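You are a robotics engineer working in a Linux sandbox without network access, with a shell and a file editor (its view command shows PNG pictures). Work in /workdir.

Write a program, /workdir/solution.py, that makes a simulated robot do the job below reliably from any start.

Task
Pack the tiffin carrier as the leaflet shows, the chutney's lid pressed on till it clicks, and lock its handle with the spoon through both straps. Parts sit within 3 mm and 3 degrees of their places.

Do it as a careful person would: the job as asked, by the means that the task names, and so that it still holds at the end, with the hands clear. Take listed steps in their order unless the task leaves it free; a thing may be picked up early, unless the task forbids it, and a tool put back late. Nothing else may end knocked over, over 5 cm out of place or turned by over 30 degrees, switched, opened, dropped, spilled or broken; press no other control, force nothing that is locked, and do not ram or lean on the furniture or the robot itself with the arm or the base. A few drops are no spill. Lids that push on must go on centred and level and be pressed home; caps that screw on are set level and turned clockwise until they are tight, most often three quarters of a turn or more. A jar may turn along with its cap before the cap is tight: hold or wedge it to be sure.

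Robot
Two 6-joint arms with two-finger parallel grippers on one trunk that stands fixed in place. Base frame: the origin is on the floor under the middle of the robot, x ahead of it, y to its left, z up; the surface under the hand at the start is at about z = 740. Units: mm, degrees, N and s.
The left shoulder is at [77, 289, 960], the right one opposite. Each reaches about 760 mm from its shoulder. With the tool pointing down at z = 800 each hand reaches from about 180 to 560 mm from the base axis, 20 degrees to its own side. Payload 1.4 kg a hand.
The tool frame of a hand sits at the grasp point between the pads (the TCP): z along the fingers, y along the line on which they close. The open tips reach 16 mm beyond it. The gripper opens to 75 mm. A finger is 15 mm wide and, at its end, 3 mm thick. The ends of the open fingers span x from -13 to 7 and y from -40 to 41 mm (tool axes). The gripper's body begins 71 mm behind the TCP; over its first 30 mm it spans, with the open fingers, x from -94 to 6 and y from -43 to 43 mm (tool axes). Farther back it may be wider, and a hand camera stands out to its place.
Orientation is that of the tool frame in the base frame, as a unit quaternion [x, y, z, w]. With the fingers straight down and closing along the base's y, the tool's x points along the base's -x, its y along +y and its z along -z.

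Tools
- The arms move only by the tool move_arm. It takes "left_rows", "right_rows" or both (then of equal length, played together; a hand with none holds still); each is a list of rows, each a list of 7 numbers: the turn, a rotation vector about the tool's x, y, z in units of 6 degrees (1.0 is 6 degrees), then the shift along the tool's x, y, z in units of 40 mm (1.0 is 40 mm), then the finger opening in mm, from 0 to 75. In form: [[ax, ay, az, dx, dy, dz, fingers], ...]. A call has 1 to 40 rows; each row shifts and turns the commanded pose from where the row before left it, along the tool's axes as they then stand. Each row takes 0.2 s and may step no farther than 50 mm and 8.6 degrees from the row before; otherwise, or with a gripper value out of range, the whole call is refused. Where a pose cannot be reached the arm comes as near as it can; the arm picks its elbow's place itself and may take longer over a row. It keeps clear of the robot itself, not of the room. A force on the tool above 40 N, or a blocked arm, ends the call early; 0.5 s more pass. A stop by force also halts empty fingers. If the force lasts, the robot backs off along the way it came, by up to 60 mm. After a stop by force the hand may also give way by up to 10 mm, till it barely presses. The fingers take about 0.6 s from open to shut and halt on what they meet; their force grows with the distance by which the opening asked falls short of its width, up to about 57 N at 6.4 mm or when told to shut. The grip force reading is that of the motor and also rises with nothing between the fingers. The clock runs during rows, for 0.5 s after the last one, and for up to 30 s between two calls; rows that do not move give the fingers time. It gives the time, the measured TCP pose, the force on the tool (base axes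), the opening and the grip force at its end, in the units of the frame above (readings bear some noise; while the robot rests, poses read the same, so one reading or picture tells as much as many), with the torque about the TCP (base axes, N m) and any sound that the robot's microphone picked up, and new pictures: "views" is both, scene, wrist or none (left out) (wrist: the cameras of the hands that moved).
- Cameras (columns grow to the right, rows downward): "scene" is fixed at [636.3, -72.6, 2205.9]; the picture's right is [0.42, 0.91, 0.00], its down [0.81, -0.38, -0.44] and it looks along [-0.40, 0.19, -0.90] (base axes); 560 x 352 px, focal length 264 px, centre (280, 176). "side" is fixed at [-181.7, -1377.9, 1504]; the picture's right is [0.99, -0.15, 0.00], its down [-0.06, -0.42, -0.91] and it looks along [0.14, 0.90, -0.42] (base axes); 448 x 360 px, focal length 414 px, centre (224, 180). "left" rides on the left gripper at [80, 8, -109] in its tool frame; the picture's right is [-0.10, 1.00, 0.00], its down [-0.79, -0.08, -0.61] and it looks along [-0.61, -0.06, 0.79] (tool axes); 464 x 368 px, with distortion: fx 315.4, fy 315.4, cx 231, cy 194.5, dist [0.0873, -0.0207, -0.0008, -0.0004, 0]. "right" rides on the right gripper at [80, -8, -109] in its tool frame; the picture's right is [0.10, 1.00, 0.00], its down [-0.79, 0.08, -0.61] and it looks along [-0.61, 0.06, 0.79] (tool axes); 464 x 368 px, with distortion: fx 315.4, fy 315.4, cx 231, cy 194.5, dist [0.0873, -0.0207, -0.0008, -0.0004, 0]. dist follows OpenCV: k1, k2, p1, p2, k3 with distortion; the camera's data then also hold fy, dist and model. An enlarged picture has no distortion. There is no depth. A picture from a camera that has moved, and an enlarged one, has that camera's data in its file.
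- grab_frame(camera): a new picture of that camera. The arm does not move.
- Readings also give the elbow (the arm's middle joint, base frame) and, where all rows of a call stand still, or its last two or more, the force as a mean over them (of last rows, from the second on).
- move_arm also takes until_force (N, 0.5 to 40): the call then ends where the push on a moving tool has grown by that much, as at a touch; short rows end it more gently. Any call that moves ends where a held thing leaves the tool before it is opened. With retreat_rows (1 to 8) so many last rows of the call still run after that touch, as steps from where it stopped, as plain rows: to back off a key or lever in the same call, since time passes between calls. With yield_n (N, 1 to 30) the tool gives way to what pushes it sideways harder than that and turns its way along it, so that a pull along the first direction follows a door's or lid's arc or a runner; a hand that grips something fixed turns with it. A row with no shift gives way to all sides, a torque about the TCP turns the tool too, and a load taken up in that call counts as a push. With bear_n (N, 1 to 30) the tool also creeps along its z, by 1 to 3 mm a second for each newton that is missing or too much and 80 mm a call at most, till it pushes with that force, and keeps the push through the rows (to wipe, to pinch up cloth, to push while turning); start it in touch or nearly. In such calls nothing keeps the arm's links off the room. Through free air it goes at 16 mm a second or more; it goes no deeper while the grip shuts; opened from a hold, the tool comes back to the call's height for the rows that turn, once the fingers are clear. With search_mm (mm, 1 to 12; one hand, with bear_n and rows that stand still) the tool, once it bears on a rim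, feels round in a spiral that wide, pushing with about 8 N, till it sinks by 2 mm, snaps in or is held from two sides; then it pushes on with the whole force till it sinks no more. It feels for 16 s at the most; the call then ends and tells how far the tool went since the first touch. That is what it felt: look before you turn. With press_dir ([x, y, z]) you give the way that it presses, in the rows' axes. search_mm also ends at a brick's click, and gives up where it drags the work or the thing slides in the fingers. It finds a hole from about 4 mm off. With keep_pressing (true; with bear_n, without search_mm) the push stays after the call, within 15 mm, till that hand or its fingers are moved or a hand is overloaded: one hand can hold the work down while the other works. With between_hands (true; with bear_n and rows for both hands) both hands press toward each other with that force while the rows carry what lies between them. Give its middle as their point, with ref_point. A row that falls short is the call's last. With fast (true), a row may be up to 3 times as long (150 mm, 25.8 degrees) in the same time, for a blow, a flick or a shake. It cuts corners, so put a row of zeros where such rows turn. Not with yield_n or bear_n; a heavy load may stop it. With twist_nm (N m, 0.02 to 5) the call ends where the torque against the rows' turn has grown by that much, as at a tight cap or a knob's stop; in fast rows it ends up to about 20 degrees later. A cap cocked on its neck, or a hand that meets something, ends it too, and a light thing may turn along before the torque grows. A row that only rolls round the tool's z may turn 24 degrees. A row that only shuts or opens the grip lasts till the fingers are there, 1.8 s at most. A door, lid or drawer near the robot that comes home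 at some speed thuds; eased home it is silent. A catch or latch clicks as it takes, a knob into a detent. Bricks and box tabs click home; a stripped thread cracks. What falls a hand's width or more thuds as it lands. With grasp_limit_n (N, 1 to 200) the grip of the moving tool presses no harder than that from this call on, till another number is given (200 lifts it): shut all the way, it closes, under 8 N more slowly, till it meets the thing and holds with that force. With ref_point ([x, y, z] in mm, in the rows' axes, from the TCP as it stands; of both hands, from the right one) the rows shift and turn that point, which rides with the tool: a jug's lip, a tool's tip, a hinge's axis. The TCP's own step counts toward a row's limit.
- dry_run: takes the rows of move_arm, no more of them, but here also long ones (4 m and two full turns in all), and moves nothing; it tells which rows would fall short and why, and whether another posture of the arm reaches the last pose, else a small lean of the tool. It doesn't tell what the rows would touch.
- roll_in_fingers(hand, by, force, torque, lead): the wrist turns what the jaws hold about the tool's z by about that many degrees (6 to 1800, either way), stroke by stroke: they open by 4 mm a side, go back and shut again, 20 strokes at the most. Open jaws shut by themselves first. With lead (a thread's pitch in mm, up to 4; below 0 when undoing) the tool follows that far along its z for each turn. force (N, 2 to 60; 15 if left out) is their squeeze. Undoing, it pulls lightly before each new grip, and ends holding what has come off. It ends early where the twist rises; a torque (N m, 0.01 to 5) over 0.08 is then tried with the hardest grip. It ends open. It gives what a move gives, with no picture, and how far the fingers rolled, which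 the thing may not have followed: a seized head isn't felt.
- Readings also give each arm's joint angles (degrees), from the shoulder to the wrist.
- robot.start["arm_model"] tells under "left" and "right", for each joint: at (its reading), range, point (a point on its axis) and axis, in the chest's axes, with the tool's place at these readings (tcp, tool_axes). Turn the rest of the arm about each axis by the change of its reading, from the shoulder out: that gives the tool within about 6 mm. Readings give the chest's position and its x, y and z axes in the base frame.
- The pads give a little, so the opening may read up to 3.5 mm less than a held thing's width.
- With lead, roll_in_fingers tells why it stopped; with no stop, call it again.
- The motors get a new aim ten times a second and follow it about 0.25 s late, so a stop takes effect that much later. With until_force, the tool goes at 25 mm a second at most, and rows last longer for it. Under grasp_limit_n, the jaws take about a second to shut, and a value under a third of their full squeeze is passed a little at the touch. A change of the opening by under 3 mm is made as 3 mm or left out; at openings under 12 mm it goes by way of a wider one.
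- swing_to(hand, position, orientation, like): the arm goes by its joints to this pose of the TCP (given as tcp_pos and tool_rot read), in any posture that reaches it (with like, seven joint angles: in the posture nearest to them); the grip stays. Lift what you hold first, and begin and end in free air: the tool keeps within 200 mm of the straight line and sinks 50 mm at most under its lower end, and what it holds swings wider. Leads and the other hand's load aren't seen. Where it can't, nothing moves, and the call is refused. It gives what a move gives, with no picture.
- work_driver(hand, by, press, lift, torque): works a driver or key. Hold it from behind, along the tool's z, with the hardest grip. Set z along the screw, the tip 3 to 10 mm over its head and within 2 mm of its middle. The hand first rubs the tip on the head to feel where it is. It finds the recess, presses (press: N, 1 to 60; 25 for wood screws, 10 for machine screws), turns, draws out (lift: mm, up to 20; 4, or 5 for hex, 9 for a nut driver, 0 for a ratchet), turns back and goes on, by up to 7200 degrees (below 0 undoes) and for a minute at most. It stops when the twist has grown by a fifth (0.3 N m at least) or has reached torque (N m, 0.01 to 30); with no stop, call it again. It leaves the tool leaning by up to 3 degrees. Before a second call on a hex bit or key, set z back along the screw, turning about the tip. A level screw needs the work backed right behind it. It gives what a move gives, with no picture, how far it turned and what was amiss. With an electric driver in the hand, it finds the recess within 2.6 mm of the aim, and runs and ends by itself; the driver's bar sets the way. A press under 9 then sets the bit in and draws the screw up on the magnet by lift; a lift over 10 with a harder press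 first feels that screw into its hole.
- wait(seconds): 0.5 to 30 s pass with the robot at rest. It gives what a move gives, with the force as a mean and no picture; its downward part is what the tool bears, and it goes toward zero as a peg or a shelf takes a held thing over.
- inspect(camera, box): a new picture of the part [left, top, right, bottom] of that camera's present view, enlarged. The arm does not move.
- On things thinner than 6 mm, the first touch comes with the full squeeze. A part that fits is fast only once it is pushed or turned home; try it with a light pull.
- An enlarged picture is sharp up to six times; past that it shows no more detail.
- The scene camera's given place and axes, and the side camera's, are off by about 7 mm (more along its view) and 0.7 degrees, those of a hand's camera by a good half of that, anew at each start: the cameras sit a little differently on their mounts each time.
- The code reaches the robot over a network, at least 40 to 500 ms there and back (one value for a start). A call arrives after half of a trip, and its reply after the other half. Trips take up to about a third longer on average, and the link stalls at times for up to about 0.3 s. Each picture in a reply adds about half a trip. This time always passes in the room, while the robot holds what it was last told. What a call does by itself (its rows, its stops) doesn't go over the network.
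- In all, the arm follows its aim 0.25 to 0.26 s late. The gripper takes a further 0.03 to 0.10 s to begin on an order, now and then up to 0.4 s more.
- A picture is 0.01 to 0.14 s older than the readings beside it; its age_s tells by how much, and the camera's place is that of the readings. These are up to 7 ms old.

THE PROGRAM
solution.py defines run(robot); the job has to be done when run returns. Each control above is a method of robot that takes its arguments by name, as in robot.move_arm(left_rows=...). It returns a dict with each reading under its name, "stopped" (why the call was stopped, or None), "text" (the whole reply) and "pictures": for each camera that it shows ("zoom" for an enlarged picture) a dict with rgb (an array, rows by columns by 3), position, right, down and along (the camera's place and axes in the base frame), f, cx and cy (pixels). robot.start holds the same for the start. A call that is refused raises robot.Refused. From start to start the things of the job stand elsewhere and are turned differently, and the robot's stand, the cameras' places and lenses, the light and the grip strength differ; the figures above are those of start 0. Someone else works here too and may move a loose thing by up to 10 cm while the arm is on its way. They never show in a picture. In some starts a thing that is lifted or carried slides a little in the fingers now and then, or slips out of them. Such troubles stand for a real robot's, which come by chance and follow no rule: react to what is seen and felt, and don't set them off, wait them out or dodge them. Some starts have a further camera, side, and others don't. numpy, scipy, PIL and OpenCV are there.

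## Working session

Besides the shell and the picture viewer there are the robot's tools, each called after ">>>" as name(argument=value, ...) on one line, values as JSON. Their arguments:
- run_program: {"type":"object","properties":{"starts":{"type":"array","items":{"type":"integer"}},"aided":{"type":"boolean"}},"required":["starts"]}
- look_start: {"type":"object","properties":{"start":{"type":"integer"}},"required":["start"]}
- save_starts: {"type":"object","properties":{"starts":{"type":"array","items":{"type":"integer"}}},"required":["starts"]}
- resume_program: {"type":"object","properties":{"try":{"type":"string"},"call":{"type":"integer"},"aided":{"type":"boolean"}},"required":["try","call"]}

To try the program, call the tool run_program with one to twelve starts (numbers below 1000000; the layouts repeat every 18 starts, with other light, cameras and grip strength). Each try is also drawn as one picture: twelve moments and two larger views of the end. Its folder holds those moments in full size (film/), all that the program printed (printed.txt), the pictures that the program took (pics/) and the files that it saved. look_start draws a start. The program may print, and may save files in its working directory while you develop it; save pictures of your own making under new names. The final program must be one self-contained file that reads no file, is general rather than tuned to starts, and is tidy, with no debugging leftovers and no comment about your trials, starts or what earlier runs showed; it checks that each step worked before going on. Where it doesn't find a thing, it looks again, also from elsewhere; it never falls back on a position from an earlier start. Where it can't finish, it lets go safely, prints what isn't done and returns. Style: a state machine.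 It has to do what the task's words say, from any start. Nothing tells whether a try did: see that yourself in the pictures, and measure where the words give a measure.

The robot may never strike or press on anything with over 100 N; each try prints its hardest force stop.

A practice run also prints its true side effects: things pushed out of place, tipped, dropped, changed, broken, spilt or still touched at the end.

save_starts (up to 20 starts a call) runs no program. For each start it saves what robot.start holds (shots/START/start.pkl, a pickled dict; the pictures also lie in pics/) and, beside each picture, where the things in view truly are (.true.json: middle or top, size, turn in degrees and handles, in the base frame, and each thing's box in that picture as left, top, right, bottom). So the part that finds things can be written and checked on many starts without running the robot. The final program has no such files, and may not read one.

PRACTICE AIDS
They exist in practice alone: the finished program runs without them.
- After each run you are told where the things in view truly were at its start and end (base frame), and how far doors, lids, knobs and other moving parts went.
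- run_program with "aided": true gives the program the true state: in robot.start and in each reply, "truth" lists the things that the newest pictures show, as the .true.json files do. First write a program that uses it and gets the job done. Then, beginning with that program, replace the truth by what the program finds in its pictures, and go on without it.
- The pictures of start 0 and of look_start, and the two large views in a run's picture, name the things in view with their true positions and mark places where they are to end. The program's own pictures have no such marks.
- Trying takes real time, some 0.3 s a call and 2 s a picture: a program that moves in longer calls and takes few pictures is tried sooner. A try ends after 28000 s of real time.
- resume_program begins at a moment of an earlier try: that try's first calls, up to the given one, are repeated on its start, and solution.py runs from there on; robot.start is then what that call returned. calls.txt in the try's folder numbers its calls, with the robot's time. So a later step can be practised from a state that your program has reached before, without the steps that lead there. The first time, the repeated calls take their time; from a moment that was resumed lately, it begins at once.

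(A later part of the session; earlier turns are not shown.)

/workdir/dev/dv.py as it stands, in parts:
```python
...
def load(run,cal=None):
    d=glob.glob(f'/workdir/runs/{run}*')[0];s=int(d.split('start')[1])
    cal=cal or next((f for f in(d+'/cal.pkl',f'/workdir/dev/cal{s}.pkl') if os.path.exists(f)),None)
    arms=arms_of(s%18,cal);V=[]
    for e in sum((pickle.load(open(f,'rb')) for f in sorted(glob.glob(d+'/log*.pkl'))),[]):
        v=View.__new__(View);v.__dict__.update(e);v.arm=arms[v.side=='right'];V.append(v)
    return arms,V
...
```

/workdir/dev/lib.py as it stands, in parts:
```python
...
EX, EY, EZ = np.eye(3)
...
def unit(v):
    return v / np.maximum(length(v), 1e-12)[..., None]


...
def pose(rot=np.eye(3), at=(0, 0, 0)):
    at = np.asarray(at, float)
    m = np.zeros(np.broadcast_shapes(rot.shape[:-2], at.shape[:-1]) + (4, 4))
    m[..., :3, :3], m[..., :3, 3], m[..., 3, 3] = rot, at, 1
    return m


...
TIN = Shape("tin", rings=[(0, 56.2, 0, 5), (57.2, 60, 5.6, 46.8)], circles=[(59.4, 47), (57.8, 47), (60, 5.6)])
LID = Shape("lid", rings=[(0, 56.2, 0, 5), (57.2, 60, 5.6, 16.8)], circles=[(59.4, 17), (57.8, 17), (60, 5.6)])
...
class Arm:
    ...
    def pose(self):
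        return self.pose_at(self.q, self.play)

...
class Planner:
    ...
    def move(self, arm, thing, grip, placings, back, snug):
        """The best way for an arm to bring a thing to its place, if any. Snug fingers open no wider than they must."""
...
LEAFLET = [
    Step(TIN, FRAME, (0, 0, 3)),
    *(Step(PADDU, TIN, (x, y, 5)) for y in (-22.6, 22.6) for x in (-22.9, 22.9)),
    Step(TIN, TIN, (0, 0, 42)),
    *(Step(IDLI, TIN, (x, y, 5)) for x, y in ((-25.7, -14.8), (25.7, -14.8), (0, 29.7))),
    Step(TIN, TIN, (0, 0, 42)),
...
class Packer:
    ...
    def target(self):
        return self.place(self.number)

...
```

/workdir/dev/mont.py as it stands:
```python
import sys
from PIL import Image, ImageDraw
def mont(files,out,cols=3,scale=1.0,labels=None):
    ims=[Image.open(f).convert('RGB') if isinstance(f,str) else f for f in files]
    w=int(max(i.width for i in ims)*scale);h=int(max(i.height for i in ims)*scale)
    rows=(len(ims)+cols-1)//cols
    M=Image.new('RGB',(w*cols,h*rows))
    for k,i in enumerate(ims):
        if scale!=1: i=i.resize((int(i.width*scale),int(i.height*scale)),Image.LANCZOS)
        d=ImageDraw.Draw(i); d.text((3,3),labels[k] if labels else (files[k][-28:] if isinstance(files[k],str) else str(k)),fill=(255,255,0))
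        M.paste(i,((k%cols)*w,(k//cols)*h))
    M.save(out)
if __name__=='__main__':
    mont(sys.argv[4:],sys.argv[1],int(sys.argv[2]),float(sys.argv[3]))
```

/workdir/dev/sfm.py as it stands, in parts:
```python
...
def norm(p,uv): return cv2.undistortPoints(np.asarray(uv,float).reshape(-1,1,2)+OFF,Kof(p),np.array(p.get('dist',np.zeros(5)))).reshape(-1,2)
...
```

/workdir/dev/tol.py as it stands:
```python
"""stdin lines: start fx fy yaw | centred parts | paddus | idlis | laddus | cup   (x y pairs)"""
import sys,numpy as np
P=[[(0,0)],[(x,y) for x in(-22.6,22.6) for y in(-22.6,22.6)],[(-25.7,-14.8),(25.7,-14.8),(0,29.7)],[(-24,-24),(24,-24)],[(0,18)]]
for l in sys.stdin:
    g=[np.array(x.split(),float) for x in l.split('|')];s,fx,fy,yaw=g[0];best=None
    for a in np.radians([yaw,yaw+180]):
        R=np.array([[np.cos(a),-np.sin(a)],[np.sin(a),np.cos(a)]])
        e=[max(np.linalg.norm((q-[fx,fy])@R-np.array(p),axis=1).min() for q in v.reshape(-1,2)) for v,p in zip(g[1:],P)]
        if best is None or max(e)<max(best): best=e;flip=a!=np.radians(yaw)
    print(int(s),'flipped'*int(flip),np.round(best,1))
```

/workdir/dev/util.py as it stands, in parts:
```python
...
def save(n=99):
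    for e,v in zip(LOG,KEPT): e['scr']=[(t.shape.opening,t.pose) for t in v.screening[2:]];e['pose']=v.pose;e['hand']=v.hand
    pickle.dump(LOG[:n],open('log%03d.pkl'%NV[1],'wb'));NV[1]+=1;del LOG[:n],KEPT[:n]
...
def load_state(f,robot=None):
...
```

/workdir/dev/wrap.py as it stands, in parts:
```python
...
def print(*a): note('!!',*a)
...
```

>>> run_program(starts=[149,150,151,152,153,154,155,156,157,158,159,160])

```text
start 149: the program ran to its end; ended at 3156 s after 1355 calls; force stops 0; side effects: none; picture: runs/066_start149/film.png
truly, at the start (base frame, mm): carrier frame middle [441.0, -73.0, 824.0], turned -77.0 degrees; tiffin tin middle [278.0, 93.0, 763.0], turned 92.0 degrees; tiffin tin middle [300.0, 290.0, 763.0], turned 92.0 degrees; tiffin tin middle [633.0, 309.0, 763.0], turned -92.0 degrees; shallow tiffin lid middle [454.0, 159.0, 748.0], turned 82.0 degrees; fried paddu dumpling middle [305.0, -185.0, 757.0], turned 57.0 degrees; fried paddu dumpling middle [303.0, -422.0, 757.0], turned 45.0 degrees; fried paddu dumpling middle [373.0, -446.0, 753.0], turned 80.0 degrees; fried paddu dumpling middle [579.0, -5.0, 753.0], turned 32.0 degrees; small idli middle [373.0, -300.0, 754.0], turned 63.0 degrees; small idli middle [508.0, -356.0, 753.0], turned -83.0 degrees; small idli middle [374.0, -224.0, 754.0], turned 160.0 degrees; boondi laddu middle [668.0, -337.0, 755.0], turned -45.0 degrees; boondi laddu middle [569.0, -401.0, 755.0], turned 21.0 degrees; chutney cup middle [293.0, -17.0, 754.0], turned 103.0 degrees; carrier handle middle [577.0, 136.0, 763.0], turned -107.0 degrees
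truly, at the end (base frame, mm): carrier frame middle [467.0, 13.0, 824.0], turned -76.0 degrees; tiffin tin middle [468.0, 12.0, 767.0], turned 36.0 degrees; tiffin tin middle [468.0, 12.0, 809.0], turned -78.0 degrees; tiffin tin middle [468.0, 11.0, 851.0], turned -110.0 degrees; shallow tiffin lid middle [467.0, 11.0, 878.0], turned 71.0 degrees; fried paddu dumpling middle [441.0, 31.0, 761.0], turned 54.0 degrees; fried paddu dumpling middle [453.0, -14.0, 761.0], turned -148.0 degrees; fried paddu dumpling middle [484.0, 40.0, 761.0], turned 134.0 degrees; fried paddu dumpling middle [495.0, -4.0, 761.0], turned 36.0 degrees; small idli middle [447.0, 33.0, 800.0], turned 163.0 degrees; small idli middle [496.0, 20.0, 800.0], turned -54.0 degrees; small idli middle [460.0, -16.0, 800.0], turned -156.0 degrees; boondi laddu middle [450.0, -17.0, 847.0], turned -4.0 degrees; boondi laddu middle [438.0, 30.0, 847.0], turned 47.0 degrees; chutney cup middle [484.0, 17.0, 846.0], turned 173.0 degrees; carrier handle middle [468.0, 14.0, 910.0], turned -76.0 degrees
Setback: the frame is not where it was
Setback: the tin is held up
The carrier is packed and locked.

start 150: the program ran to its end; ended at 3102 s after 1319 calls; force stops 0; side effects: none; picture: runs/066_start150/film.png
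truly, at the start (base frame, mm): carrier frame middle [457.0, 52.0, 824.0], turned 109.0 degrees; tiffin tin middle [252.0, 209.0, 763.0], turned 102.0 degrees; tiffin tin middle [303.0, 388.0, 763.0], turned 78.0 degrees; tiffin tin middle [466.0, 432.0, 763.0], turned 100.0 degrees; shallow tiffin lid middle [406.0, 214.0, 748.0], turned 89.0 degrees; fried paddu dumpling middle [221.0, -131.0, 757.0], turned -81.0 degrees; fried paddu dumpling middle [252.0, -347.0, 755.0], turned 117.0 degrees; fried paddu dumpling middle [372.0, -116.0, 757.0], turned 73.0 degrees; fried paddu dumpling middle [289.0, -93.0, 757.0], turned -44.0 degrees; small idli middle [307.0, -204.0, 754.0], turned 67.0 degrees; small idli middle [314.0, -284.0, 754.0], turned 104.0 degrees; small idli middle [557.0, -281.0, 750.0], turned 3.0 degrees; boondi laddu middle [387.0, -198.0, 759.0], turned 178.0 degrees; boondi laddu middle [232.0, -265.0, 759.0], turned 147.0 degrees; chutney cup middle [217.0, 88.0, 754.0], turned 63.0 degrees; carrier handle middle [521.0, 232.0, 763.0], turned -79.0 degrees
truly, at the end (base frame, mm): carrier frame middle [454.0, 54.0, 824.0], turned 106.0 degrees; tiffin tin middle [454.0, 53.0, 809.0], turned 67.0 degrees; tiffin tin middle [453.0, 53.0, 767.0], turned -86.0 degrees; tiffin tin middle [455.0, 52.0, 851.0], turned 91.0 degrees; shallow tiffin lid middle [455.0, 52.0, 879.0], turned 104.0 degrees; fried paddu dumpling middle [483.0, 38.0, 761.0], turned -5.0 degrees; fried paddu dumpling middle [471.0, 81.0, 761.0], turned 86.0 degrees; fried paddu dumpling middle [438.0, 26.0, 761.0], turned 69.0 degrees; fried paddu dumpling middle [427.0, 69.0, 761.0], turned -77.0 degrees; small idli middle [434.0, 74.0, 800.0], turned 168.0 degrees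; small idli middle [447.0, 25.0, 800.0], turned -72.0 degrees; small idli middle [482.0, 61.0, 800.0], turned 19.0 degrees; boondi laddu middle [425.0, 69.0, 847.0], turned -67.0 degrees; boondi laddu middle [438.0, 22.0, 847.0], turned 118.0 degrees; chutney cup middle [471.0, 57.0, 846.0], turned 169.0 degrees; carrier handle middle [454.0, 54.0, 911.0], turned -74.0 degrees
Setback: the tin is held up
Setback: the tin has slid in the fingers
Setback: the tin has slid in the fingers
Setback: the left arm was stopped: stopped in row 8 (left hand): the held thing left the tool; the commanded pose is now the measured one
The carrier is packed and locked.

start 151: the program ran to its end; ended at 2464 s after 1144 calls; force stops 0; side effects: none; picture: runs/066_start151/film.png
truly, at the start (base frame, mm): carrier frame middle [485.0, 157.0, 824.0], turned -169.0 degrees; tiffin tin middle [235.0, 307.0, 763.0], turned 105.0 degrees; tiffin tin middle [262.0, 477.0, 763.0], turned -1.0 degrees; tiffin tin middle [436.0, 560.0, 763.0], turned 2.0 degrees; shallow tiffin lid middle [401.0, 344.0, 748.0], turned 88.0 degrees; fried paddu dumpling middle [230.0, 0.0, 757.0], turned -88.0 degrees; fried paddu dumpling middle [313.0, 43.0, 757.0], turned -19.0 degrees; fried paddu dumpling middle [235.0, -97.0, 757.0], turned 109.0 degrees; fried paddu dumpling middle [329.0, -88.0, 757.0], turned -63.0 degrees; small idli middle [405.0, -163.0, 754.0], turned 141.0 degrees; small idli middle [493.0, -205.0, 750.0], turned 167.0 degrees; small idli middle [411.0, 9.0, 754.0], turned 172.0 degrees; boondi laddu middle [386.0, -88.0, 759.0], turned 171.0 degrees; boondi laddu middle [593.0, -182.0, 755.0], turned -121.0 degrees; chutney cup middle [238.0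, 192.0, 754.0], turned 90.0 degrees; carrier handle middle [562.0, 389.0, 763.0], turned 96.0 degrees
truly, at the end (base frame, mm): carrier frame middle [485.0, 157.0, 824.0], turned -169.0 degrees; tiffin tin middle [486.0, 158.0, 809.0], turned -149.0 degrees; tiffin tin middle [485.0, 158.0, 767.0], turned 18.0 degrees; tiffin tin middle [486.0, 157.0, 851.0], turned -113.0 degrees; shallow tiffin lid middle [486.0, 156.0, 878.0], turned 10.0 degrees; fried paddu dumpling middle [512.0, 140.0, 761.0], turned 141.0 degrees; fried paddu dumpling middle [468.0, 131.0, 761.0], turned 152.0 degrees; small idli middle [491.0, 128.0, 800.0], turned 111.0 degrees; small idli middle [507.0, 177.0, 800.0], turned -128.0 degrees; small idli middle [457.0, 167.0, 800.0], turned -112.0 degrees; boondi laddu middle [458.0, 175.0, 847.0], turned 82.0 degrees; boondi laddu middle [504.0, 185.0, 847.0], turned 74.0 degrees; chutney cup middle [489.0, 139.0, 846.0], turned -95.0 degrees; carrier handle middle [486.0, 156.0, 910.0], turned 12.0 degrees; long locking spoon middle [469.0, 155.0, 890.0], turned -168.0 degrees
The carrier is packed and locked.

start 152: the program ran to its end; ended at 2298 s after 1095 calls; force stops 0; side effects: none; picture: runs/066_start152/film.png
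truly, at the start (base frame, mm): carrier frame middle [452.0, 80.0, 824.0], turned -93.0 degrees; tiffin tin middle [279.0, 251.0, 763.0], turned 104.0 degrees; tiffin tin middle [299.0, 444.0, 763.0], turned 68.0 degrees; tiffin tin middle [516.0, 524.0, 763.0], turned -7.0 degrees; shallow tiffin lid middle [484.0, 283.0, 748.0], turned 101.0 degrees; fried paddu dumpling middle [314.0, -15.0, 757.0], turned 147.0 degrees; fried paddu dumpling middle [305.0, -156.0, 757.0], turned 90.0 degrees; fried paddu dumpling middle [548.0, -241.0, 753.0], turned 8.0 degrees; fried paddu dumpling middle [614.0, 139.0, 753.0], turned 90.0 degrees; small idli middle [380.0, -143.0, 754.0], turned 63.0 degrees; small idli middle [465.0, -213.0, 754.0], turned -2.0 degrees; small idli middle [460.0, -32.0, 754.0], turned 109.0 degrees; boondi laddu middle [460.0, -143.0, 759.0], turned 174.0 degrees; boondi laddu middle [642.0, -224.0, 755.0], turned 76.0 degrees; chutney cup middle [305.0, 135.0, 754.0], turned -178.0 degrees; carrier handle middle [688.0, 378.0, 763.0], turned 0.0 degrees
truly, at the end (base frame, mm): carrier frame middle [452.0, 81.0, 824.0], turned -93.0 degrees; tiffin tin middle [451.0, 80.0, 809.0], turned -41.0 degrees; tiffin tin middle [452.0, 80.0, 767.0], turned -94.0 degrees; tiffin tin middle [452.0, 80.0, 851.0], turned -50.0 degrees; shallow tiffin lid middle [451.0, 79.0, 879.0], turned 102.0 degrees; fried paddu dumpling middle [474.0, 101.0, 761.0], turned 70.0 degrees; fried paddu dumpling middle [474.0, 56.0, 761.0], turned 28.0 degrees; small idli middle [437.0, 56.0, 800.0], turned 35.0 degrees; small idli middle [439.0, 106.0, 800.0], turned 0.0 degrees; small idli middle [481.0, 80.0, 800.0], turned 36.0 degrees; boondi laddu middle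 [427.0, 58.0, 847.0], turned 107.0 degrees; boondi laddu middle [429.0, 105.0, 847.0], turned -146.0 degrees; carrier handle middle [453.0, 80.0, 911.0], turned -93.0 degrees; long locking spoon middle [452.0, 66.0, 890.0], turned -93.0 degrees
Setback: the paddu is not where it was
The carrier is packed and locked.

start 153: the program ran to its end; ended at 3256 s after 1379 calls; force stops 0; side effects: none; picture: runs/066_start153/film.png
truly, at the start (base frame, mm): carrier frame middle [498.0, -6.0, 824.0], turned 88.0 degrees; tiffin tin middle [286.0, 159.0, 763.0], turned 90.0 degrees; tiffin tin middle [271.0, 311.0, 763.0], turned 88.0 degrees; tiffin tin middle [443.0, 345.0, 763.0], turned 65.0 degrees; shallow tiffin lid middle [454.0, 155.0, 748.0], turned 83.0 degrees; fried paddu dumpling middle [475.0, -271.0, 757.0], turned 145.0 degrees; fried paddu dumpling middle [360.0, -336.0, 757.0], turned -145.0 degrees; fried paddu dumpling middle [282.0, -378.0, 755.0], turned 160.0 degrees; fried paddu dumpling middle [337.0, -115.0, 757.0], turned -172.0 degrees; small idli middle [351.0, -239.0, 754.0], turned 60.0 degrees; small idli middle [653.0, -350.0, 750.0], turned 77.0 degrees; small idli middle [365.0, -24.0, 750.0], turned 62.0 degrees; boondi laddu middle [632.0, -282.0, 755.0], turned 87.0 degrees; boondi laddu middle [427.0, -366.0, 759.0], turned 78.0 degrees; chutney cup middle [274.0, 55.0, 754.0], turned -175.0 degrees; carrier handle middle [563.0, 220.0, 763.0], turned -90.0 degrees
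truly, at the end (base frame, mm): carrier frame middle [496.0, -9.0, 824.0], turned 90.0 degrees; tiffin tin middle [495.0, -9.0, 767.0], turned 63.0 degrees; tiffin tin middle [494.0, -10.0, 851.0], turned -48.0 degrees; tiffin tin middle [495.0, -9.0, 809.0], turned -1.0 degrees; shallow tiffin lid middle [495.0, -11.0, 878.0], turned 46.0 degrees; fried paddu dumpling middle [518.0, 13.0, 761.0], turned -150.0 degrees; fried paddu dumpling middle [473.0, 14.0, 761.0], turned -105.0 degrees; fried paddu dumpling middle [517.0, -33.0, 761.0], turned 118.0 degrees; fried paddu dumpling middle [473.0, -32.0, 761.0], turned 166.0 degrees; small idli middle [481.0, -35.0, 800.0], turned -164.0 degrees; small idli middle [524.0, -9.0, 800.0], turned 76.0 degrees; small idli middle [479.0, 15.0, 800.0], turned -143.0 degrees; boondi laddu middle [472.0, 14.0, 847.0], turned 136.0 degrees; boondi laddu middle [471.0, -33.0, 847.0], turned 87.0 degrees; chutney cup middle [513.0, -8.0, 846.0], turned 115.0 degrees; carrier handle middle [497.0, -10.0, 910.0], turned -90.0 degrees
Setback: the tin is held up
Setback: the tin is held up
The carrier is packed and locked.

start 154: the program ran to its end; ended at 2612 s after 1182 calls; force stops 0; side effects: none; picture: runs/066_start154/film.png
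truly, at the start (base frame, mm): carrier frame middle [432.0, 100.0, 824.0], turned -87.0 degrees; tiffin tin middle [270.0, 282.0, 763.0], turned 92.0 degrees; tiffin tin middle [287.0, 429.0, 763.0], turned 89.0 degrees; tiffin tin middle [494.0, 515.0, 763.0], turned 99.0 degrees; shallow tiffin lid middle [452.0, 290.0, 748.0], turned 103.0 degrees; fried paddu dumpling middle [292.0, -62.0, 757.0], turned -86.0 degrees; fried paddu dumpling middle [365.0, -18.0, 757.0], turned 37.0 degrees; fried paddu dumpling middle [565.0, -267.0, 753.0], turned -147.0 degrees; fried paddu dumpling middle [544.0, 57.0, 753.0], turned 11.0 degrees; small idli middle [546.0, 150.0, 750.0], turned -103.0 degrees; small idli middle [373.0, -110.0, 754.0], turned -28.0 degrees; small idli middle [294.0, -222.0, 754.0], turned 28.0 degrees; boondi laddu middle [451.0, -144.0, 759.0], turned 173.0 degrees; boondi laddu middle [687.0, -188.0, 755.0], turned -174.0 degrees; chutney cup middle [254.0, 136.0, 754.0], turned 90.0 degrees; carrier handle middle [580.0, 343.0, 763.0], turned -72.0 degrees
truly, at the end (base frame, mm): carrier frame middle [432.0, 100.0, 824.0], turned -87.0 degrees; tiffin tin middle [432.0, 98.0, 851.0], turned 117.0 degrees; tiffin tin middle [433.0, 99.0, 767.0], turned -89.0 degrees; tiffin tin middle [433.0, 98.0, 809.0], turned 60.0 degrees; shallow tiffin lid middle [432.0, 99.0, 879.0], turned 106.0 degrees; fried paddu dumpling middle [411.0, 121.0, 761.0], turned 34.0 degrees; fried paddu dumpling middle [412.0, 75.0, 761.0], turned 90.0 degrees; fried paddu dumpling middle [454.0, 123.0, 761.0], turned -84.0 degrees; fried paddu dumpling middle [458.0, 77.0, 761.0], turned -97.0 degrees; small idli middle [420.0, 73.0, 800.0], turned -155.0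 degrees; small idli middle [415.0, 125.0, 800.0], turned -156.0 degrees; small idli middle [462.0, 100.0, 800.0], turned 100.0 degrees; boondi laddu middle [407.0, 121.0, 847.0], turned -64.0 degrees; boondi laddu middle [411.0, 73.0, 847.0], turned -135.0 degrees; carrier handle middle [433.0, 99.0, 911.0], turned -87.0 degrees; long locking spoon middle [432.0, 84.0, 890.0], turned -87.0 degrees
Setback: the left arm was stopped: stopped in row 7 (left hand): the held thing left the tool; the commanded pose is now the measured one
Setback: the left arm was stopped: stopped in row 7 (left hand): the held thing left the tool; the commanded pose is now the measured one
The carrier is packed and locked.

start 155: the program ran to its end; ended at 3023 s after 1388 calls; force stops 0; side effects: none; picture: runs/066_start155/film.png
truly, at the start (base frame, mm): carrier frame middle [500.0, 10.0, 824.0], turned -108.0 degrees; tiffin tin middle [339.0, 143.0, 763.0], turned 89.0 degrees; tiffin tin middle [355.0, 292.0, 763.0], turned 80.0 degrees; tiffin tin middle [512.0, 355.0, 763.0], turned 83.0 degrees; shallow tiffin lid middle [550.0, 193.0, 748.0], turned 108.0 degrees; fried paddu dumpling middle [323.0, -156.0, 757.0], turned -84.0 degrees; fried paddu dumpling middle [323.0, -236.0, 757.0], turned -47.0 degrees; fried paddu dumpling middle [324.0, -316.0, 757.0], turned -10.0 degrees; fried paddu dumpling middle [505.0, -355.0, 757.0], turned -35.0 degrees; small idli middle [472.0, -132.0, 754.0], turned -61.0 degrees; small idli middle [417.0, -336.0, 754.0], turned -125.0 degrees; small idli middle [635.0, -354.0, 750.0], turned 63.0 degrees; boondi laddu middle [483.0, -235.0, 759.0], turned 175.0 degrees; boondi laddu middle [365.0, -67.0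, 756.0], turned -62.0 degrees; chutney cup middle [294.0, 25.0, 754.0], turned 84.0 degrees; carrier handle middle [727.0, 256.0, 763.0], turned 6.0 degrees
truly, at the end (base frame, mm): carrier frame middle [500.0, 10.0, 824.0], turned -108.0 degrees; tiffin tin middle [499.0, 9.0, 809.0], turned 4.0 degrees; tiffin tin middle [500.0, 9.0, 767.0], turned -60.0 degrees; tiffin tin middle [500.0, 9.0, 851.0], turned 21.0 degrees; shallow tiffin lid middle [500.0, 10.0, 879.0], turned 106.0 degrees; fried paddu dumpling middle [472.0, -5.0, 761.0], turned -122.0 degrees; fried paddu dumpling middle [485.0, 39.0, 761.0], turned 126.0 degrees; fried paddu dumpling middle [514.0, -19.0, 761.0], turned -178.0 degrees; fried paddu dumpling middle [528.0, 26.0, 761.0], turned 162.0 degrees; small idli middle [478.0, -10.0, 800.0], turned -151.0 degrees; small idli middle [492.0, 38.0, 800.0], turned 78.0 degrees; small idli middle [527.0, 1.0, 800.0], turned -126.0 degrees; boondi laddu middle [484.0, 41.0, 847.0], turned -63.0 degrees; boondi laddu middle [471.0, -6.0, 848.0], turned 52.0 degrees; chutney cup middle [516.0, 4.0, 846.0], turned 149.0 degrees; carrier handle middle [501.0, 10.0, 911.0], turned -108.0 degrees
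Setback: the right arm was stopped: stopped in row 12 (right hand): the held thing left the tool; the commanded pose is now the measured one
Setback: the right arm was stopped: stopped in row 11 (right hand): the held thing left the tool; the commanded pose is now the measured one
Setback: the idli has moved
The carrier is packed and locked.

start 156: the program ran to its end; ended at 2622 s after 1234 calls; force stops 0; side effects: none; picture: runs/066_start156/film.png
truly, at the start (base frame, mm): carrier frame middle [490.0, 10.0, 824.0], turned -77.0 degrees; tiffin tin middle [360.0, 174.0, 763.0], turned 84.0 degrees; tiffin tin middle [340.0, 334.0, 763.0], turned 94.0 degrees; tiffin tin middle [540.0, 418.0, 763.0], turned -31.0 degrees; shallow tiffin lid middle [556.0, 171.0, 748.0], turned -81.0 degrees; fried paddu dumpling middle [352.0, -145.0, 757.0], turned -96.0 degrees; fried paddu dumpling middle [508.0, -128.0, 757.0], turned -81.0 degrees; fried paddu dumpling middle [366.0, -222.0, 757.0], turned -103.0 degrees; fried paddu dumpling middle [430.0, -161.0, 757.0], turned 15.0 degrees; small idli middle [514.0, -396.0, 753.0], turned 135.0 degrees; small idli middle [431.0, -288.0, 754.0], turned -6.0 degrees; small idli middle [501.0, -233.0, 754.0], turned -83.0 degrees; boondi laddu middle [667.0, -255.0, 755.0], turned 119.0 degrees; boondi laddu middle [723.0, -325.0, 755.0], turned 136.0 degrees; chutney cup middle [355.0, 50.0, 754.0], turned 86.0 degrees; carrier handle middle [666.0, 33.0, 763.0], turned 86.0 degrees
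truly, at the end (base frame, mm): carrier frame middle [490.0, 10.0, 824.0], turned -77.0 degrees; tiffin tin middle [491.0, 9.0, 767.0], turned 15.0 degrees; tiffin tin middle [490.0, 9.0, 809.0], turned -37.0 degrees; tiffin tin middle [491.0, 8.0, 851.0], turned -92.0 degrees; shallow tiffin lid middle [490.0, 8.0, 878.0], turned -74.0 degrees; fried paddu dumpling middle [463.0, 26.0, 761.0], turned -64.0 degrees; fried paddu dumpling middle [517.0, -7.0, 761.0], turned -146.0 degrees; fried paddu dumpling middle [508.0, 37.0, 761.0], turned -105.0 degrees; fried paddu dumpling middle [474.0, -17.0, 761.0], turned -31.0 degrees; small idli middle [520.0, 16.0, 800.0], turned -113.0 degrees; small idli middle [470.0, 30.0, 800.0], turned -98.0 degrees; small idli middle [481.0, -18.0, 800.0], turned -90.0 degrees; boondi laddu middle [461.0, 29.0, 847.0], turned -138.0 degrees; boondi laddu middle [473.0, -19.0, 847.0], turned -146.0 degrees; chutney cup middle [509.0, 14.0, 846.0], turned 48.0 degrees; carrier handle middle [491.0, 9.0, 910.0], turned 103.0 degrees
Setback: the right arm was stopped: stopped in row 5 (right hand): the held thing left the tool; the commanded pose is now the measured one
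The carrier is packed and locked.

start 157: the program ran to its end; ended at 2493 s after 1138 calls; force stops 0; side effects: none; picture: runs/066_start157/film.png
truly, at the start (base frame, mm): carrier frame middle [446.0, 111.0, 824.0], turned -111.0 degrees; tiffin tin middle [271.0, 255.0, 763.0], turned 91.0 degrees; tiffin tin middle [276.0, 402.0, 763.0], turned 95.0 degrees; tiffin tin middle [444.0, 423.0, 763.0], turned 97.0 degrees; shallow tiffin lid middle [437.0, 273.0, 748.0], turned 87.0 degrees; fried paddu dumpling middle [296.0, -102.0, 757.0], turned 91.0 degrees; fried paddu dumpling middle [297.0, -179.0, 757.0], turned -119.0 degrees; fried paddu dumpling middle [314.0, -256.0, 757.0], turned -91.0 degrees; fried paddu dumpling middle [380.0, -23.0, 757.0], turned -146.0 degrees; small idli middle [575.0, -272.0, 750.0], turned 57.0 degrees; small idli middle [390.0, -251.0, 754.0], turned 56.0 degrees; small idli middle [584.0, 183.0, 750.0], turned 91.0 degrees; boondi laddu middle [451.0, -149.0, 759.0], turned 174.0 degrees; boondi laddu middle [476.0, -297.0, 755.0], turned -179.0 degrees; chutney cup middle [297.0, 154.0, 754.0], turned 80.0 degrees; carrier handle middle [638.0, 393.0, 763.0], turned 60.0 degrees
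truly, at the end (base frame, mm): carrier frame middle [446.0, 111.0, 824.0], turned -111.0 degrees; tiffin tin middle [446.0, 110.0, 851.0], turned -50.0 degrees; tiffin tin middle [446.0, 109.0, 809.0], turned -86.0 degrees; tiffin tin middle [446.0, 110.0, 767.0], turned 36.0 degrees; shallow tiffin lid middle [446.0, 109.0, 879.0], turned 125.0 degrees; fried paddu dumpling middle [417.0, 96.0, 761.0], turned 55.0 degrees; fried paddu dumpling middle [460.0, 81.0, 761.0], turned -121.0 degrees; fried paddu dumpling middle [476.0, 124.0, 761.0], turned -2.0 degrees; fried paddu dumpling middle [433.0, 140.0, 761.0], turned -86.0 degrees; small idli middle [474.0, 100.0, 800.0], turned -93.0 degrees; small idli middle [442.0, 139.0, 800.0], turned -24.0 degrees; small idli middle [424.0, 92.0, 800.0], turned 6.0 degrees; boondi laddu middle [432.0, 142.0, 847.0], turned -77.0 degrees; boondi laddu middle [416.0, 97.0, 847.0], turned 176.0 degrees; chutney cup middle [464.0, 104.0, 846.0], turned 170.0 degrees; carrier handle middle [447.0, 110.0, 911.0], turned 69.0 degrees
The carrier is packed and locked.

start 158: the program ran to its end; ended at 2994 s after 1288 calls; force stops 0; side effects: none; picture: runs/066_start158/film.png
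truly, at the start (base frame, mm): carrier frame middle [413.0, 13.0, 824.0], turned -29.0 degrees; tiffin tin middle [297.0, 207.0, 763.0], turned 103.0 degrees; tiffin tin middle [352.0, 429.0, 763.0], turned -118.0 degrees; tiffin tin middle [637.0, 370.0, 763.0], turned 122.0 degrees; shallow tiffin lid middle [465.0, 207.0, 748.0], turned -15.0 degrees; fried paddu dumpling middle [296.0, -114.0, 757.0], turned -87.0 degrees; fried paddu dumpling middle [383.0, -311.0, 757.0], turned -175.0 degrees; fried paddu dumpling middle [307.0, -298.0, 757.0], turned -82.0 degrees; fried paddu dumpling middle [376.0, -118.0, 757.0], turned 24.0 degrees; small idli middle [372.0, -198.0, 754.0], turned 61.0 degrees; small idli middle [566.0, -302.0, 750.0], turned 27.0 degrees; small idli middle [456.0, -121.0, 754.0], turned 135.0 degrees; boondi laddu middle [452.0, -201.0, 759.0], turned 172.0 degrees; boondi laddu middle [442.0, -328.0, 759.0], turned 75.0 degrees; chutney cup middle [261.0, 71.0, 754.0], turned 86.0 degrees; carrier handle middle [607.0, 95.0, 763.0], turned 93.0 degrees
truly, at the end (base frame, mm): carrier frame middle [413.0, 13.0, 824.0], turned -29.0 degrees; tiffin tin middle [414.0, 13.0, 767.0], turned 138.0 degrees; tiffin tin middle [414.0, 12.0, 809.0], turned 175.0 degrees; tiffin tin middle [414.0, 13.0, 851.0], turned 76.0 degrees; shallow tiffin lid middle [415.0, 13.0, 879.0], turned -117.0 degrees; fried paddu dumpling middle [383.0, 5.0, 761.0], turned -46.0 degrees; fried paddu dumpling middle [444.0, 22.0, 761.0], turned -99.0 degrees; fried paddu dumpling middle [424.0, -17.0, 761.0], turned -43.0 degrees; fried paddu dumpling middle [403.0, 44.0, 761.0], turned 80.0 degrees; small idli middle [399.0, 38.0, 800.0], turned 91.0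 degrees; small idli middle [443.0, 13.0, 800.0], turned -136.0 degrees; small idli middle [400.0, -13.0, 800.0], turned 165.0 degrees; boondi laddu middle [403.0, 46.0, 847.0], turned -143.0 degrees; boondi laddu middle [445.0, 22.0, 847.0], turned 161.0 degrees; chutney cup middle [404.0, -3.0, 846.0], turned -112.0 degrees; carrier handle middle [414.0, 12.0, 911.0], turned 151.0 degrees
Setback: the tin is held up
Setback: the right arm was stopped: stopped in row 6 (right hand): the held thing left the tool; the commanded pose is now the measured one
Setback: the right arm was stopped: stopped in row 3 (right hand): the held thing left the tool; the commanded pose is now the measured one
Setback: the paddu is not where it was
Setback: the right arm was stopped: stopped in row 28 (right hand): the held thing left the tool; the commanded pose is now the measured one
Setback: the right arm was stopped: stopped in row 6 (right hand): the held thing left the tool; the commanded pose is now the measured one
Setback: the handle is held up
The carrier is packed and locked.

start 159: the program ran to its end; ended at 2736 s after 1059 calls; force stops 0; side effects: none; picture: runs/066_start159/film.png
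truly, at the start (base frame, mm): carrier frame middle [387.0, 149.0, 824.0], turned -102.0 degrees; tiffin tin middle [255.0, 318.0, 763.0], turned 99.0 degrees; tiffin tin middle [269.0, 484.0, 763.0], turned 93.0 degrees; tiffin tin middle [442.0, 589.0, 763.0], turned -21.0 degrees; shallow tiffin lid middle [424.0, 347.0, 748.0], turned 96.0 degrees; fried paddu dumpling middle [276.0, 35.0, 757.0], turned 2.0 degrees; fried paddu dumpling middle [269.0, -145.0, 757.0], turned 87.0 degrees; fried paddu dumpling middle [292.0, -250.0, 753.0], turned 139.0 degrees; fried paddu dumpling middle [338.0, 25.0, 757.0], turned 116.0 degrees; small idli middle [259.0, -37.0, 754.0], turned 50.0 degrees; small idli middle [402.0, -195.0, 754.0], turned 22.0 degrees; small idli middle [409.0, 22.0, 754.0], turned 165.0 degrees; boondi laddu middle [418.0, -94.0, 759.0], turned 173.0 degrees; boondi laddu middle [532.0, -215.0, 755.0], turned -155.0 degrees; chutney cup middle [251.0, 195.0, 754.0], turned -133.0 degrees; carrier handle middle [532.0, 321.0, 763.0], turned -96.0 degrees
truly, at the end (base frame, mm): carrier frame middle [387.0, 149.0, 824.0], turned -102.0 degrees; tiffin tin middle [386.0, 148.0, 809.0], turned -94.0 degrees; tiffin tin middle [386.0, 148.0, 767.0], turned -75.0 degrees; tiffin tin middle [386.0, 148.0, 851.0], turned -56.0 degrees; shallow tiffin lid middle [387.0, 149.0, 879.0], turned -30.0 degrees; fried paddu dumpling middle [360.0, 132.0, 761.0], turned 40.0 degrees; fried paddu dumpling middle [404.0, 121.0, 761.0], turned 102.0 degrees; fried paddu dumpling middle [413.0, 167.0, 761.0], turned 84.0 degrees; fried paddu dumpling middle [371.0, 176.0, 761.0], turned -134.0 degrees; small idli middle [367.0, 127.0, 800.0], turned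 43.0 degrees; small idli middle [416.0, 142.0, 800.0], turned 68.0 degrees; small idli middle [378.0, 176.0, 800.0], turned -107.0 degrees; boondi laddu middle [358.0, 131.0, 847.0], turned 126.0 degrees; boondi laddu middle [367.0, 177.0, 847.0], turned -53.0 degrees; chutney cup middle [404.0, 146.0, 846.0], turned -45.0 degrees; carrier handle middle [385.0, 148.0, 911.0], turned 78.0 degrees
Setback: the paddu is not where it was
The carrier is packed and locked.

start 160: the program ran to its end; ended at 2837 s after 1325 calls; force stops 0; side effects: none; picture: runs/066_start160/film.png
truly, at the start (base frame, mm): carrier frame middle [487.0, 13.0, 824.0], turned -85.0 degrees; tiffin tin middle [320.0, 161.0, 763.0], turned 91.0 degrees; tiffin tin middle [373.0, 374.0, 763.0], turned 73.0 degrees; tiffin tin middle [566.0, 330.0, 763.0], turned -5.0 degrees; shallow tiffin lid middle [503.0, 175.0, 748.0], turned 87.0 degrees; fried paddu dumpling middle [458.0, -91.0, 754.0], turned -92.0 degrees; fried paddu dumpling middle [424.0, -237.0, 757.0], turned -115.0 degrees; fried paddu dumpling middle [513.0, -376.0, 755.0], turned 99.0 degrees; fried paddu dumpling middle [319.0, -315.0, 757.0], turned 31.0 degrees; small idli middle [334.0, -154.0, 754.0], turned 67.0 degrees; small idli middle [390.0, -370.0, 753.0], turned 48.0 degrees; small idli middle [528.0, -142.0, 754.0], turned -5.0 degrees; boondi laddu middle [483.0, -235.0, 759.0], turned 173.0 degrees; boondi laddu middle [683.0, -202.0, 755.0], turned -77.0 degrees; chutney cup middle [324.0, 50.0, 754.0], turned 12.0 degrees; carrier handle middle [637.0, 94.0, 763.0], turned -113.0 degrees
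truly, at the end (base frame, mm): carrier frame middle [487.0, 13.0, 824.0], turned -85.0 degrees; tiffin tin middle [485.0, 13.0, 809.0], turned -12.0 degrees; tiffin tin middle [486.0, 13.0, 767.0], turned -50.0 degrees; tiffin tin middle [484.0, 14.0, 851.0], turned -46.0 degrees; shallow tiffin lid middle [485.0, 13.0, 878.0], turned 95.0 degrees; fried paddu dumpling middle [511.0, -7.0, 761.0], turned 164.0 degrees; fried paddu dumpling middle [468.0, -11.0, 761.0], turned 84.0 degrees; fried paddu dumpling middle [508.0, 38.0, 761.0], turned 177.0 degrees; fried paddu dumpling middle [463.0, 34.0, 761.0], turned -4.0 degrees; small idli middle [468.0, 38.0, 800.0], turned -23.0 degrees; small idli middle [473.0, -14.0, 800.0], turned 65.0 degrees; small idli middle [515.0, 16.0, 800.0], turned -20.0 degrees; boondi laddu middle [459.0, 35.0, 847.0], turned -59.0 degrees; boondi laddu middle [464.0, -13.0, 847.0], turned -33.0 degrees; chutney cup middle [503.0, 14.0, 846.0], turned 83.0 degrees; carrier handle middle [488.0, 12.0, 910.0], turned -85.0 degrees
Setback: the handle has slid in the fingers
The carrier is packed and locked.
```

```bash
cd /workdir; python3 dev/tol.py <<'E'
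149 467 13 -76|468 12 468 12 468 11 467 11 468 14|441 31 453 -14 484 40 495 -4|447 33 496 20 460 -16|450 -17 438 30|484 17
150 454 54 106|454 53 453 53 455 52 455 52 454 54|483 38 471 81 438 26 427 69|434 74 447 25 482 61|425 69 438 22|471 57
151 485 157 -169|486 158 485 158 486 157 486 156 486 156|512 140 468 131|491 128 507 177 457 167|458 175 504 185|489 139
152 452 81 -93|451 80 452 80 451 79 453 80|474 101 474 56|437 56 439 106 481 80|427 58 429 105|470 80
153 496 -9 90|495 -9 494 -10 495 -11 497 -10|518 13 473 14 517 -33 473 -32|481 -35 524 -9 479 15|472 14 471 -33|513 -8
154 432 100 -87|432 98 433 99 433 98 432 99|411 121 412 75 454 123 458 77|420 73 415 125 462 100|407 121 411 73|450 101
155 500 10 -108|499 9 500 9 500 10 501 10|472 -5 485 39 514 -19 528 26|478 -10 492 38 527 1|484 41 471 -6|516 4
156 490 10 -77|491 9 490 9 491 8 490 8|463 26 517 -7 508 37 474 -17|520 16 470 30 481 -18|461 29 473 -19|509 14
157 446 111 -111|446 110 446 109 447 110|417 96 460 81 476 124 433 140|474 100 442 139 424 92|432 142 416 97|464 104
158 413 13 -29|414 13 414 12 415 13|383 5 444 22 424 -17 403 44|399 38 443 13 400 -13|403 46 445 22|404 -3
159 387 149 -102|386 148 387 149 385 148|360 132 404 121 413 167 371 176|367 127 416 142 378 176|358 131 367 177|404 146
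160 487 13 -85|485 13 486 13 484 14 488 12|511 -7 468 -11 508 38 463 34|468 38 473 -14 515 16|459 35 464 -13|503 14
E
```

```text
149  [2.2 2.5 1.5 1.  0.6]
150 flipped [2.2 1.8 1.5 2.4 2. ]
151  [1.4 1.  0.7 1.5 0.7]
152  [2.2 2.2 1.5 1.3 0.1]
153 flipped [2.2 2.1 2.8 1.  1.4]
154  [2.2 2.8 1.6 2.5 0.1]
155  [1.4 1.6 2.1 1.4 1.2]
156  [2.2 1.1 1.7 1.  1.5]
157  [2.  2.  1.4 1.  1.3]
158 flipped [2.  2.3 1.4 0.7 0.4]
159  [2.2 1.4 1.2 1.6 1. ]
160  [3.2 1.6 2.1 2.  2. ]
```

View /workdir/runs/066_start160/film.png

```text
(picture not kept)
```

```bash
cd /workdir/dev; export OMP_NUM_THREADS=1 OPENBLAS_NUM_THREADS=1; cat > t67.py <<'E'
from dv import *
import re
np.set_printoptions(precision=1,suppress=True,linewidth=170)
rows=[]
for d in sorted(glob.glob('/workdir/runs/06[35]_start*')+glob.glob('/workdir/runs/058_start*')):
    fs=sorted(glob.glob(d+'/state*.pkl'))
    rel=[f for f in fs if f.endswith('release.pkl')]
    for f in rel:
        try: p,_=load_state(f)
        except Exception as e: continue
        if LEAFLET[p.number].shape not in (TIN,LID) or not p.direct: continue
        c=int(re.findall(r'state(\d+)',f)[0])
        ch=[g for g in fs if g.endswith('check.pkl') and int(re.findall(r'state(\d+)',g)[0])>c][:1]
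        if not ch: continue
        c2=int(re.findall(r'state(\d+)',ch[0])[0])
        nx=[g for g in fs if g.endswith('choose.pkl') and int(re.findall(r'state(\d+)',g)[0])>c2][:1]
        if not nx: continue
        q,_=load_state(nx[0]);a=p.move.arm
        held=a.pose@a.grasp; tgt=p.target(); fin=q.move.thing.pose
        u=unit((a.pose-held)[:3,3]*[1,1,0]);v=np.cross(EZ,u)
        fr0,fr1=p.room.frame.pose[:3,3],q.room.frame.pose[:3,3]
        base=q.base(p.number).pose[:3,3]-fr1
        rows.append([int(d[-3:]),p.number,*(held[:2,3]-fr0[:2]),*(tgt[:2,3]-fr0[:2]),*(fin[:2,3]-fr1[:2]),*base[:2],*u[:2],*q.room.frame.pose[:2,0],a.sign,*(fr1-fr0)[:2]])
np.save('tins.npy',rows);print(len(rows))
E
time python3 t67.py
```

```text
151
real	0m6.361s
user	0m1.044s
sys	0m0.768s
```

```bash
cd /workdir/dev; cat > t68.py <<'E'
import numpy as np
np.set_printoptions(precision=2,suppress=True,linewidth=170)
R=np.load('tins.npy');held,tgt,fin,base,u,X=[R[:,i:i+2] for i in range(2,14,2)];df=R[:,15:17]
def loc(d,u): return np.c_[(d*u).sum(1),-d[:,0]*u[:,1]+d[:,1]*u[:,0]]
L=lambda d:np.linalg.norm(d,axis=1)
for n in np.unique(R[:,1]):
    k=(R[:,1]==n)&(L(fin)<6)
    print(int(n),k.sum(),'u',u[k].mean(0))
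    for name,d in (('held-tgt',held-tgt),('fin-tgt',fin-tgt),('fin-base',fin-base),('fin',fin),('dframe',df)):
        print('   ',name,'grip',loc(d,u)[k].mean(0),loc(d,u)[k].std(0),'world',d[k].mean(0),d[k].std(0),'|.|',np.percentile(L(d[k]),[50,90,100]))
E
python3 t68.py; grep -n "def letting_go" -A22 ../src/h_room.py; grep -n "def way_off" -A14 ../src/h_room.py
```

```text
0 36 u [-0.73  0.28]
    held-tgt grip [-0.51  0.1 ] [0.77 0.59] world [ 0.61 -0.36] [0.7  0.49] |.| [0.75 1.77 2.93]
    fin-tgt grip [-0.09  0.43] [0.87 0.83] world [ 0.04 -0.68] [0.83 0.7 ] |.| [1.06 2.03 2.22]
    fin-base grip [-0.09  0.43] [0.87 0.83] world [ 0.04 -0.68] [0.83 0.7 ] |.| [1.06 2.03 2.22]
    fin grip [-0.09  0.43] [0.87 0.83] world [ 0.04 -0.68] [0.83 0.7 ] |.| [1.06 2.03 2.22]
    dframe grip [-0.55 -0.11] [1.19 0.87] world [ 0.66 -0.1 ] [1.08 0.95] |.| [1.19 2.28 4.46]
5 42 u [-0.87  0.18]
    held-tgt grip [-0.58  0.42] [0.58 0.69] world [ 0.63 -0.51] [0.59 0.56] |.| [0.97 1.75 2.42]
    fin-tgt grip [-0.63  0.44] [0.8  0.76] world [ 0.62 -0.6 ] [0.78 0.68] |.| [1.19 1.86 2.82]
    fin-base grip [-0.64  0.14] [0.85 0.74] world [ 0.66 -0.19] [0.83 0.74] |.| [1.05 1.77 3.14]
    fin grip [-0.63  0.6 ] [0.95 0.89] world [ 0.61 -0.82] [0.91 0.76] |.| [1.41 2.11 3.1 ]
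    dframe grip [0.17 0.04] [1.32 1.11] world [-0.08 -0.03] [1.34 1.1 ] |.| [1.17 2.12 5.9 ]
9 38 u [-0.87  0.  ]
    held-tgt grip [-0.18  0.49] [0.44 0.65] world [ 0.28 -0.54] [0.49 0.53] |.| [0.67 1.49 2.18]
    fin-tgt grip [-0.15  0.46] [0.74 0.6 ] world [ 0.26 -0.48] [0.76 0.52] |.| [0.85 1.69 2.49]
    fin-base grip [-0.   -0.07] [0.89 0.72] world [-0.02  0.05] [0.88 0.73] |.| [0.92 1.61 2.5 ]
    fin grip [-0.22  0.73] [0.84 0.78] world [ 0.42 -0.76] [0.89 0.6 ] |.| [1.16 2.09 3.04]
    dframe grip [ 0.25 -0.34] [0.97 0.9 ] world [-0.26  0.28] [0.98 0.91] |.| [1.03 2.23 3.28]
14 35 u [-0.55  0.34]
    held-tgt grip [-0.09  0.02] [0.55 0.62] world [ 0.47 -0.21] [0.47 0.46] |.| [0.71 1.31 1.6 ]
    fin-tgt grip [-0.06  0.19] [0.63 0.63] world [ 0.09 -0.36] [0.56 0.62] |.| [0.83 1.43 1.68]
    fin-base grip [ 0.14 -0.01] [0.71 0.62] world [-0.11  0.11] [0.72 0.6 ] |.| [0.86 1.39 1.65]
    fin grip [-0.17  0.29] [0.71 0.86] world [ 0.2  -0.62] [0.65 0.72] |.| [0.98 1.73 2.19]
    dframe grip [ 0.39 -0.2 ] [0.84 0.83] world [-0.04  0.42] [0.74 0.92] |.| [0.93 2.13 2.47]
52:    def letting_go(self, shape, place, tools):
53-        """Where a hand opens that has a thing at its place in these poses. Fingers have no room beside food
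54-        that is all the way down in a tin, so they open with their tips just above where its middle will be."""
55-        falls = transform(place, shape.middle)[2] + 6 - transform(tools, FINGER[0, 0] * EZ)[..., 2:]
56-        return pose(at=np.maximum(falls, 2) * EZ) @ tools if shape.soft and self.on_carrier(place) else tools
57-
58-    def loads(self):
59-        """The things in the hands, where they now are."""
60-        for arm in self.arms:
61-            if arm.held:
62-                arm.held.pose = arm.pose @ arm.grasp
63-        return [arm.held for arm in self.arms if arm.held]
64-
65-    def body_of(self, arm, hand=ROOM_FOR_HAND):
66-        """An arm as things that are in the other one's way."""
67-        joints = arm.chain.frames(arm.q)[1]
68-        links = Shape("arm", rods=[[a, b, 55] for a, b in itertools.pairwise(joints[:4])],
69-                      balls=[[p, (70, 70, 70)] for p in joints[2:5]])
70-        held = [Thing(arm.held.shape, arm.pose @ arm.grasp)] if arm.held else []
71-        return [Thing(links, np.eye(4)), Thing(hand, arm.pose), *held]
72-
73-    def screening(self, arm):
74-        """The parts of the robot that may be in the way of an arm's camera."""
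42:    def way_off(self, shape, at):
43-        """The straight move that frees a thing from where it sits."""
44-        if not self.on_carrier(at):
45-            return LIFT
46-        if shape is SPOON:
47-            return (180 - (at - self.frame.pose)[:3, 3] @ at[:3, 0]) * at[:3, 0]
48-        if shape in (TIN, LID, HANDLE):
49-            return (self.frame.pose[2, 3] + FRAME.top + 12 - at[2, 3]) * EZ
50-        return 35 * EZ if shape is CAP else LIFT
51-
52-    def letting_go(self, shape, place, tools):
53-        """Where a hand opens that has a thing at its place in these poses. Fingers have no room beside food
54-        that is all the way down in a tin, so they open with their tips just above where its middle will be."""
55-        falls = transform(place, shape.middle)[2] + 6 - transform(tools, FINGER[0, 0] * EZ)[..., 2:]
56-        return pose(at=np.maximum(falls, 2) * EZ) @ tools if shape.soft and self.on_carrier(place) else tools
```

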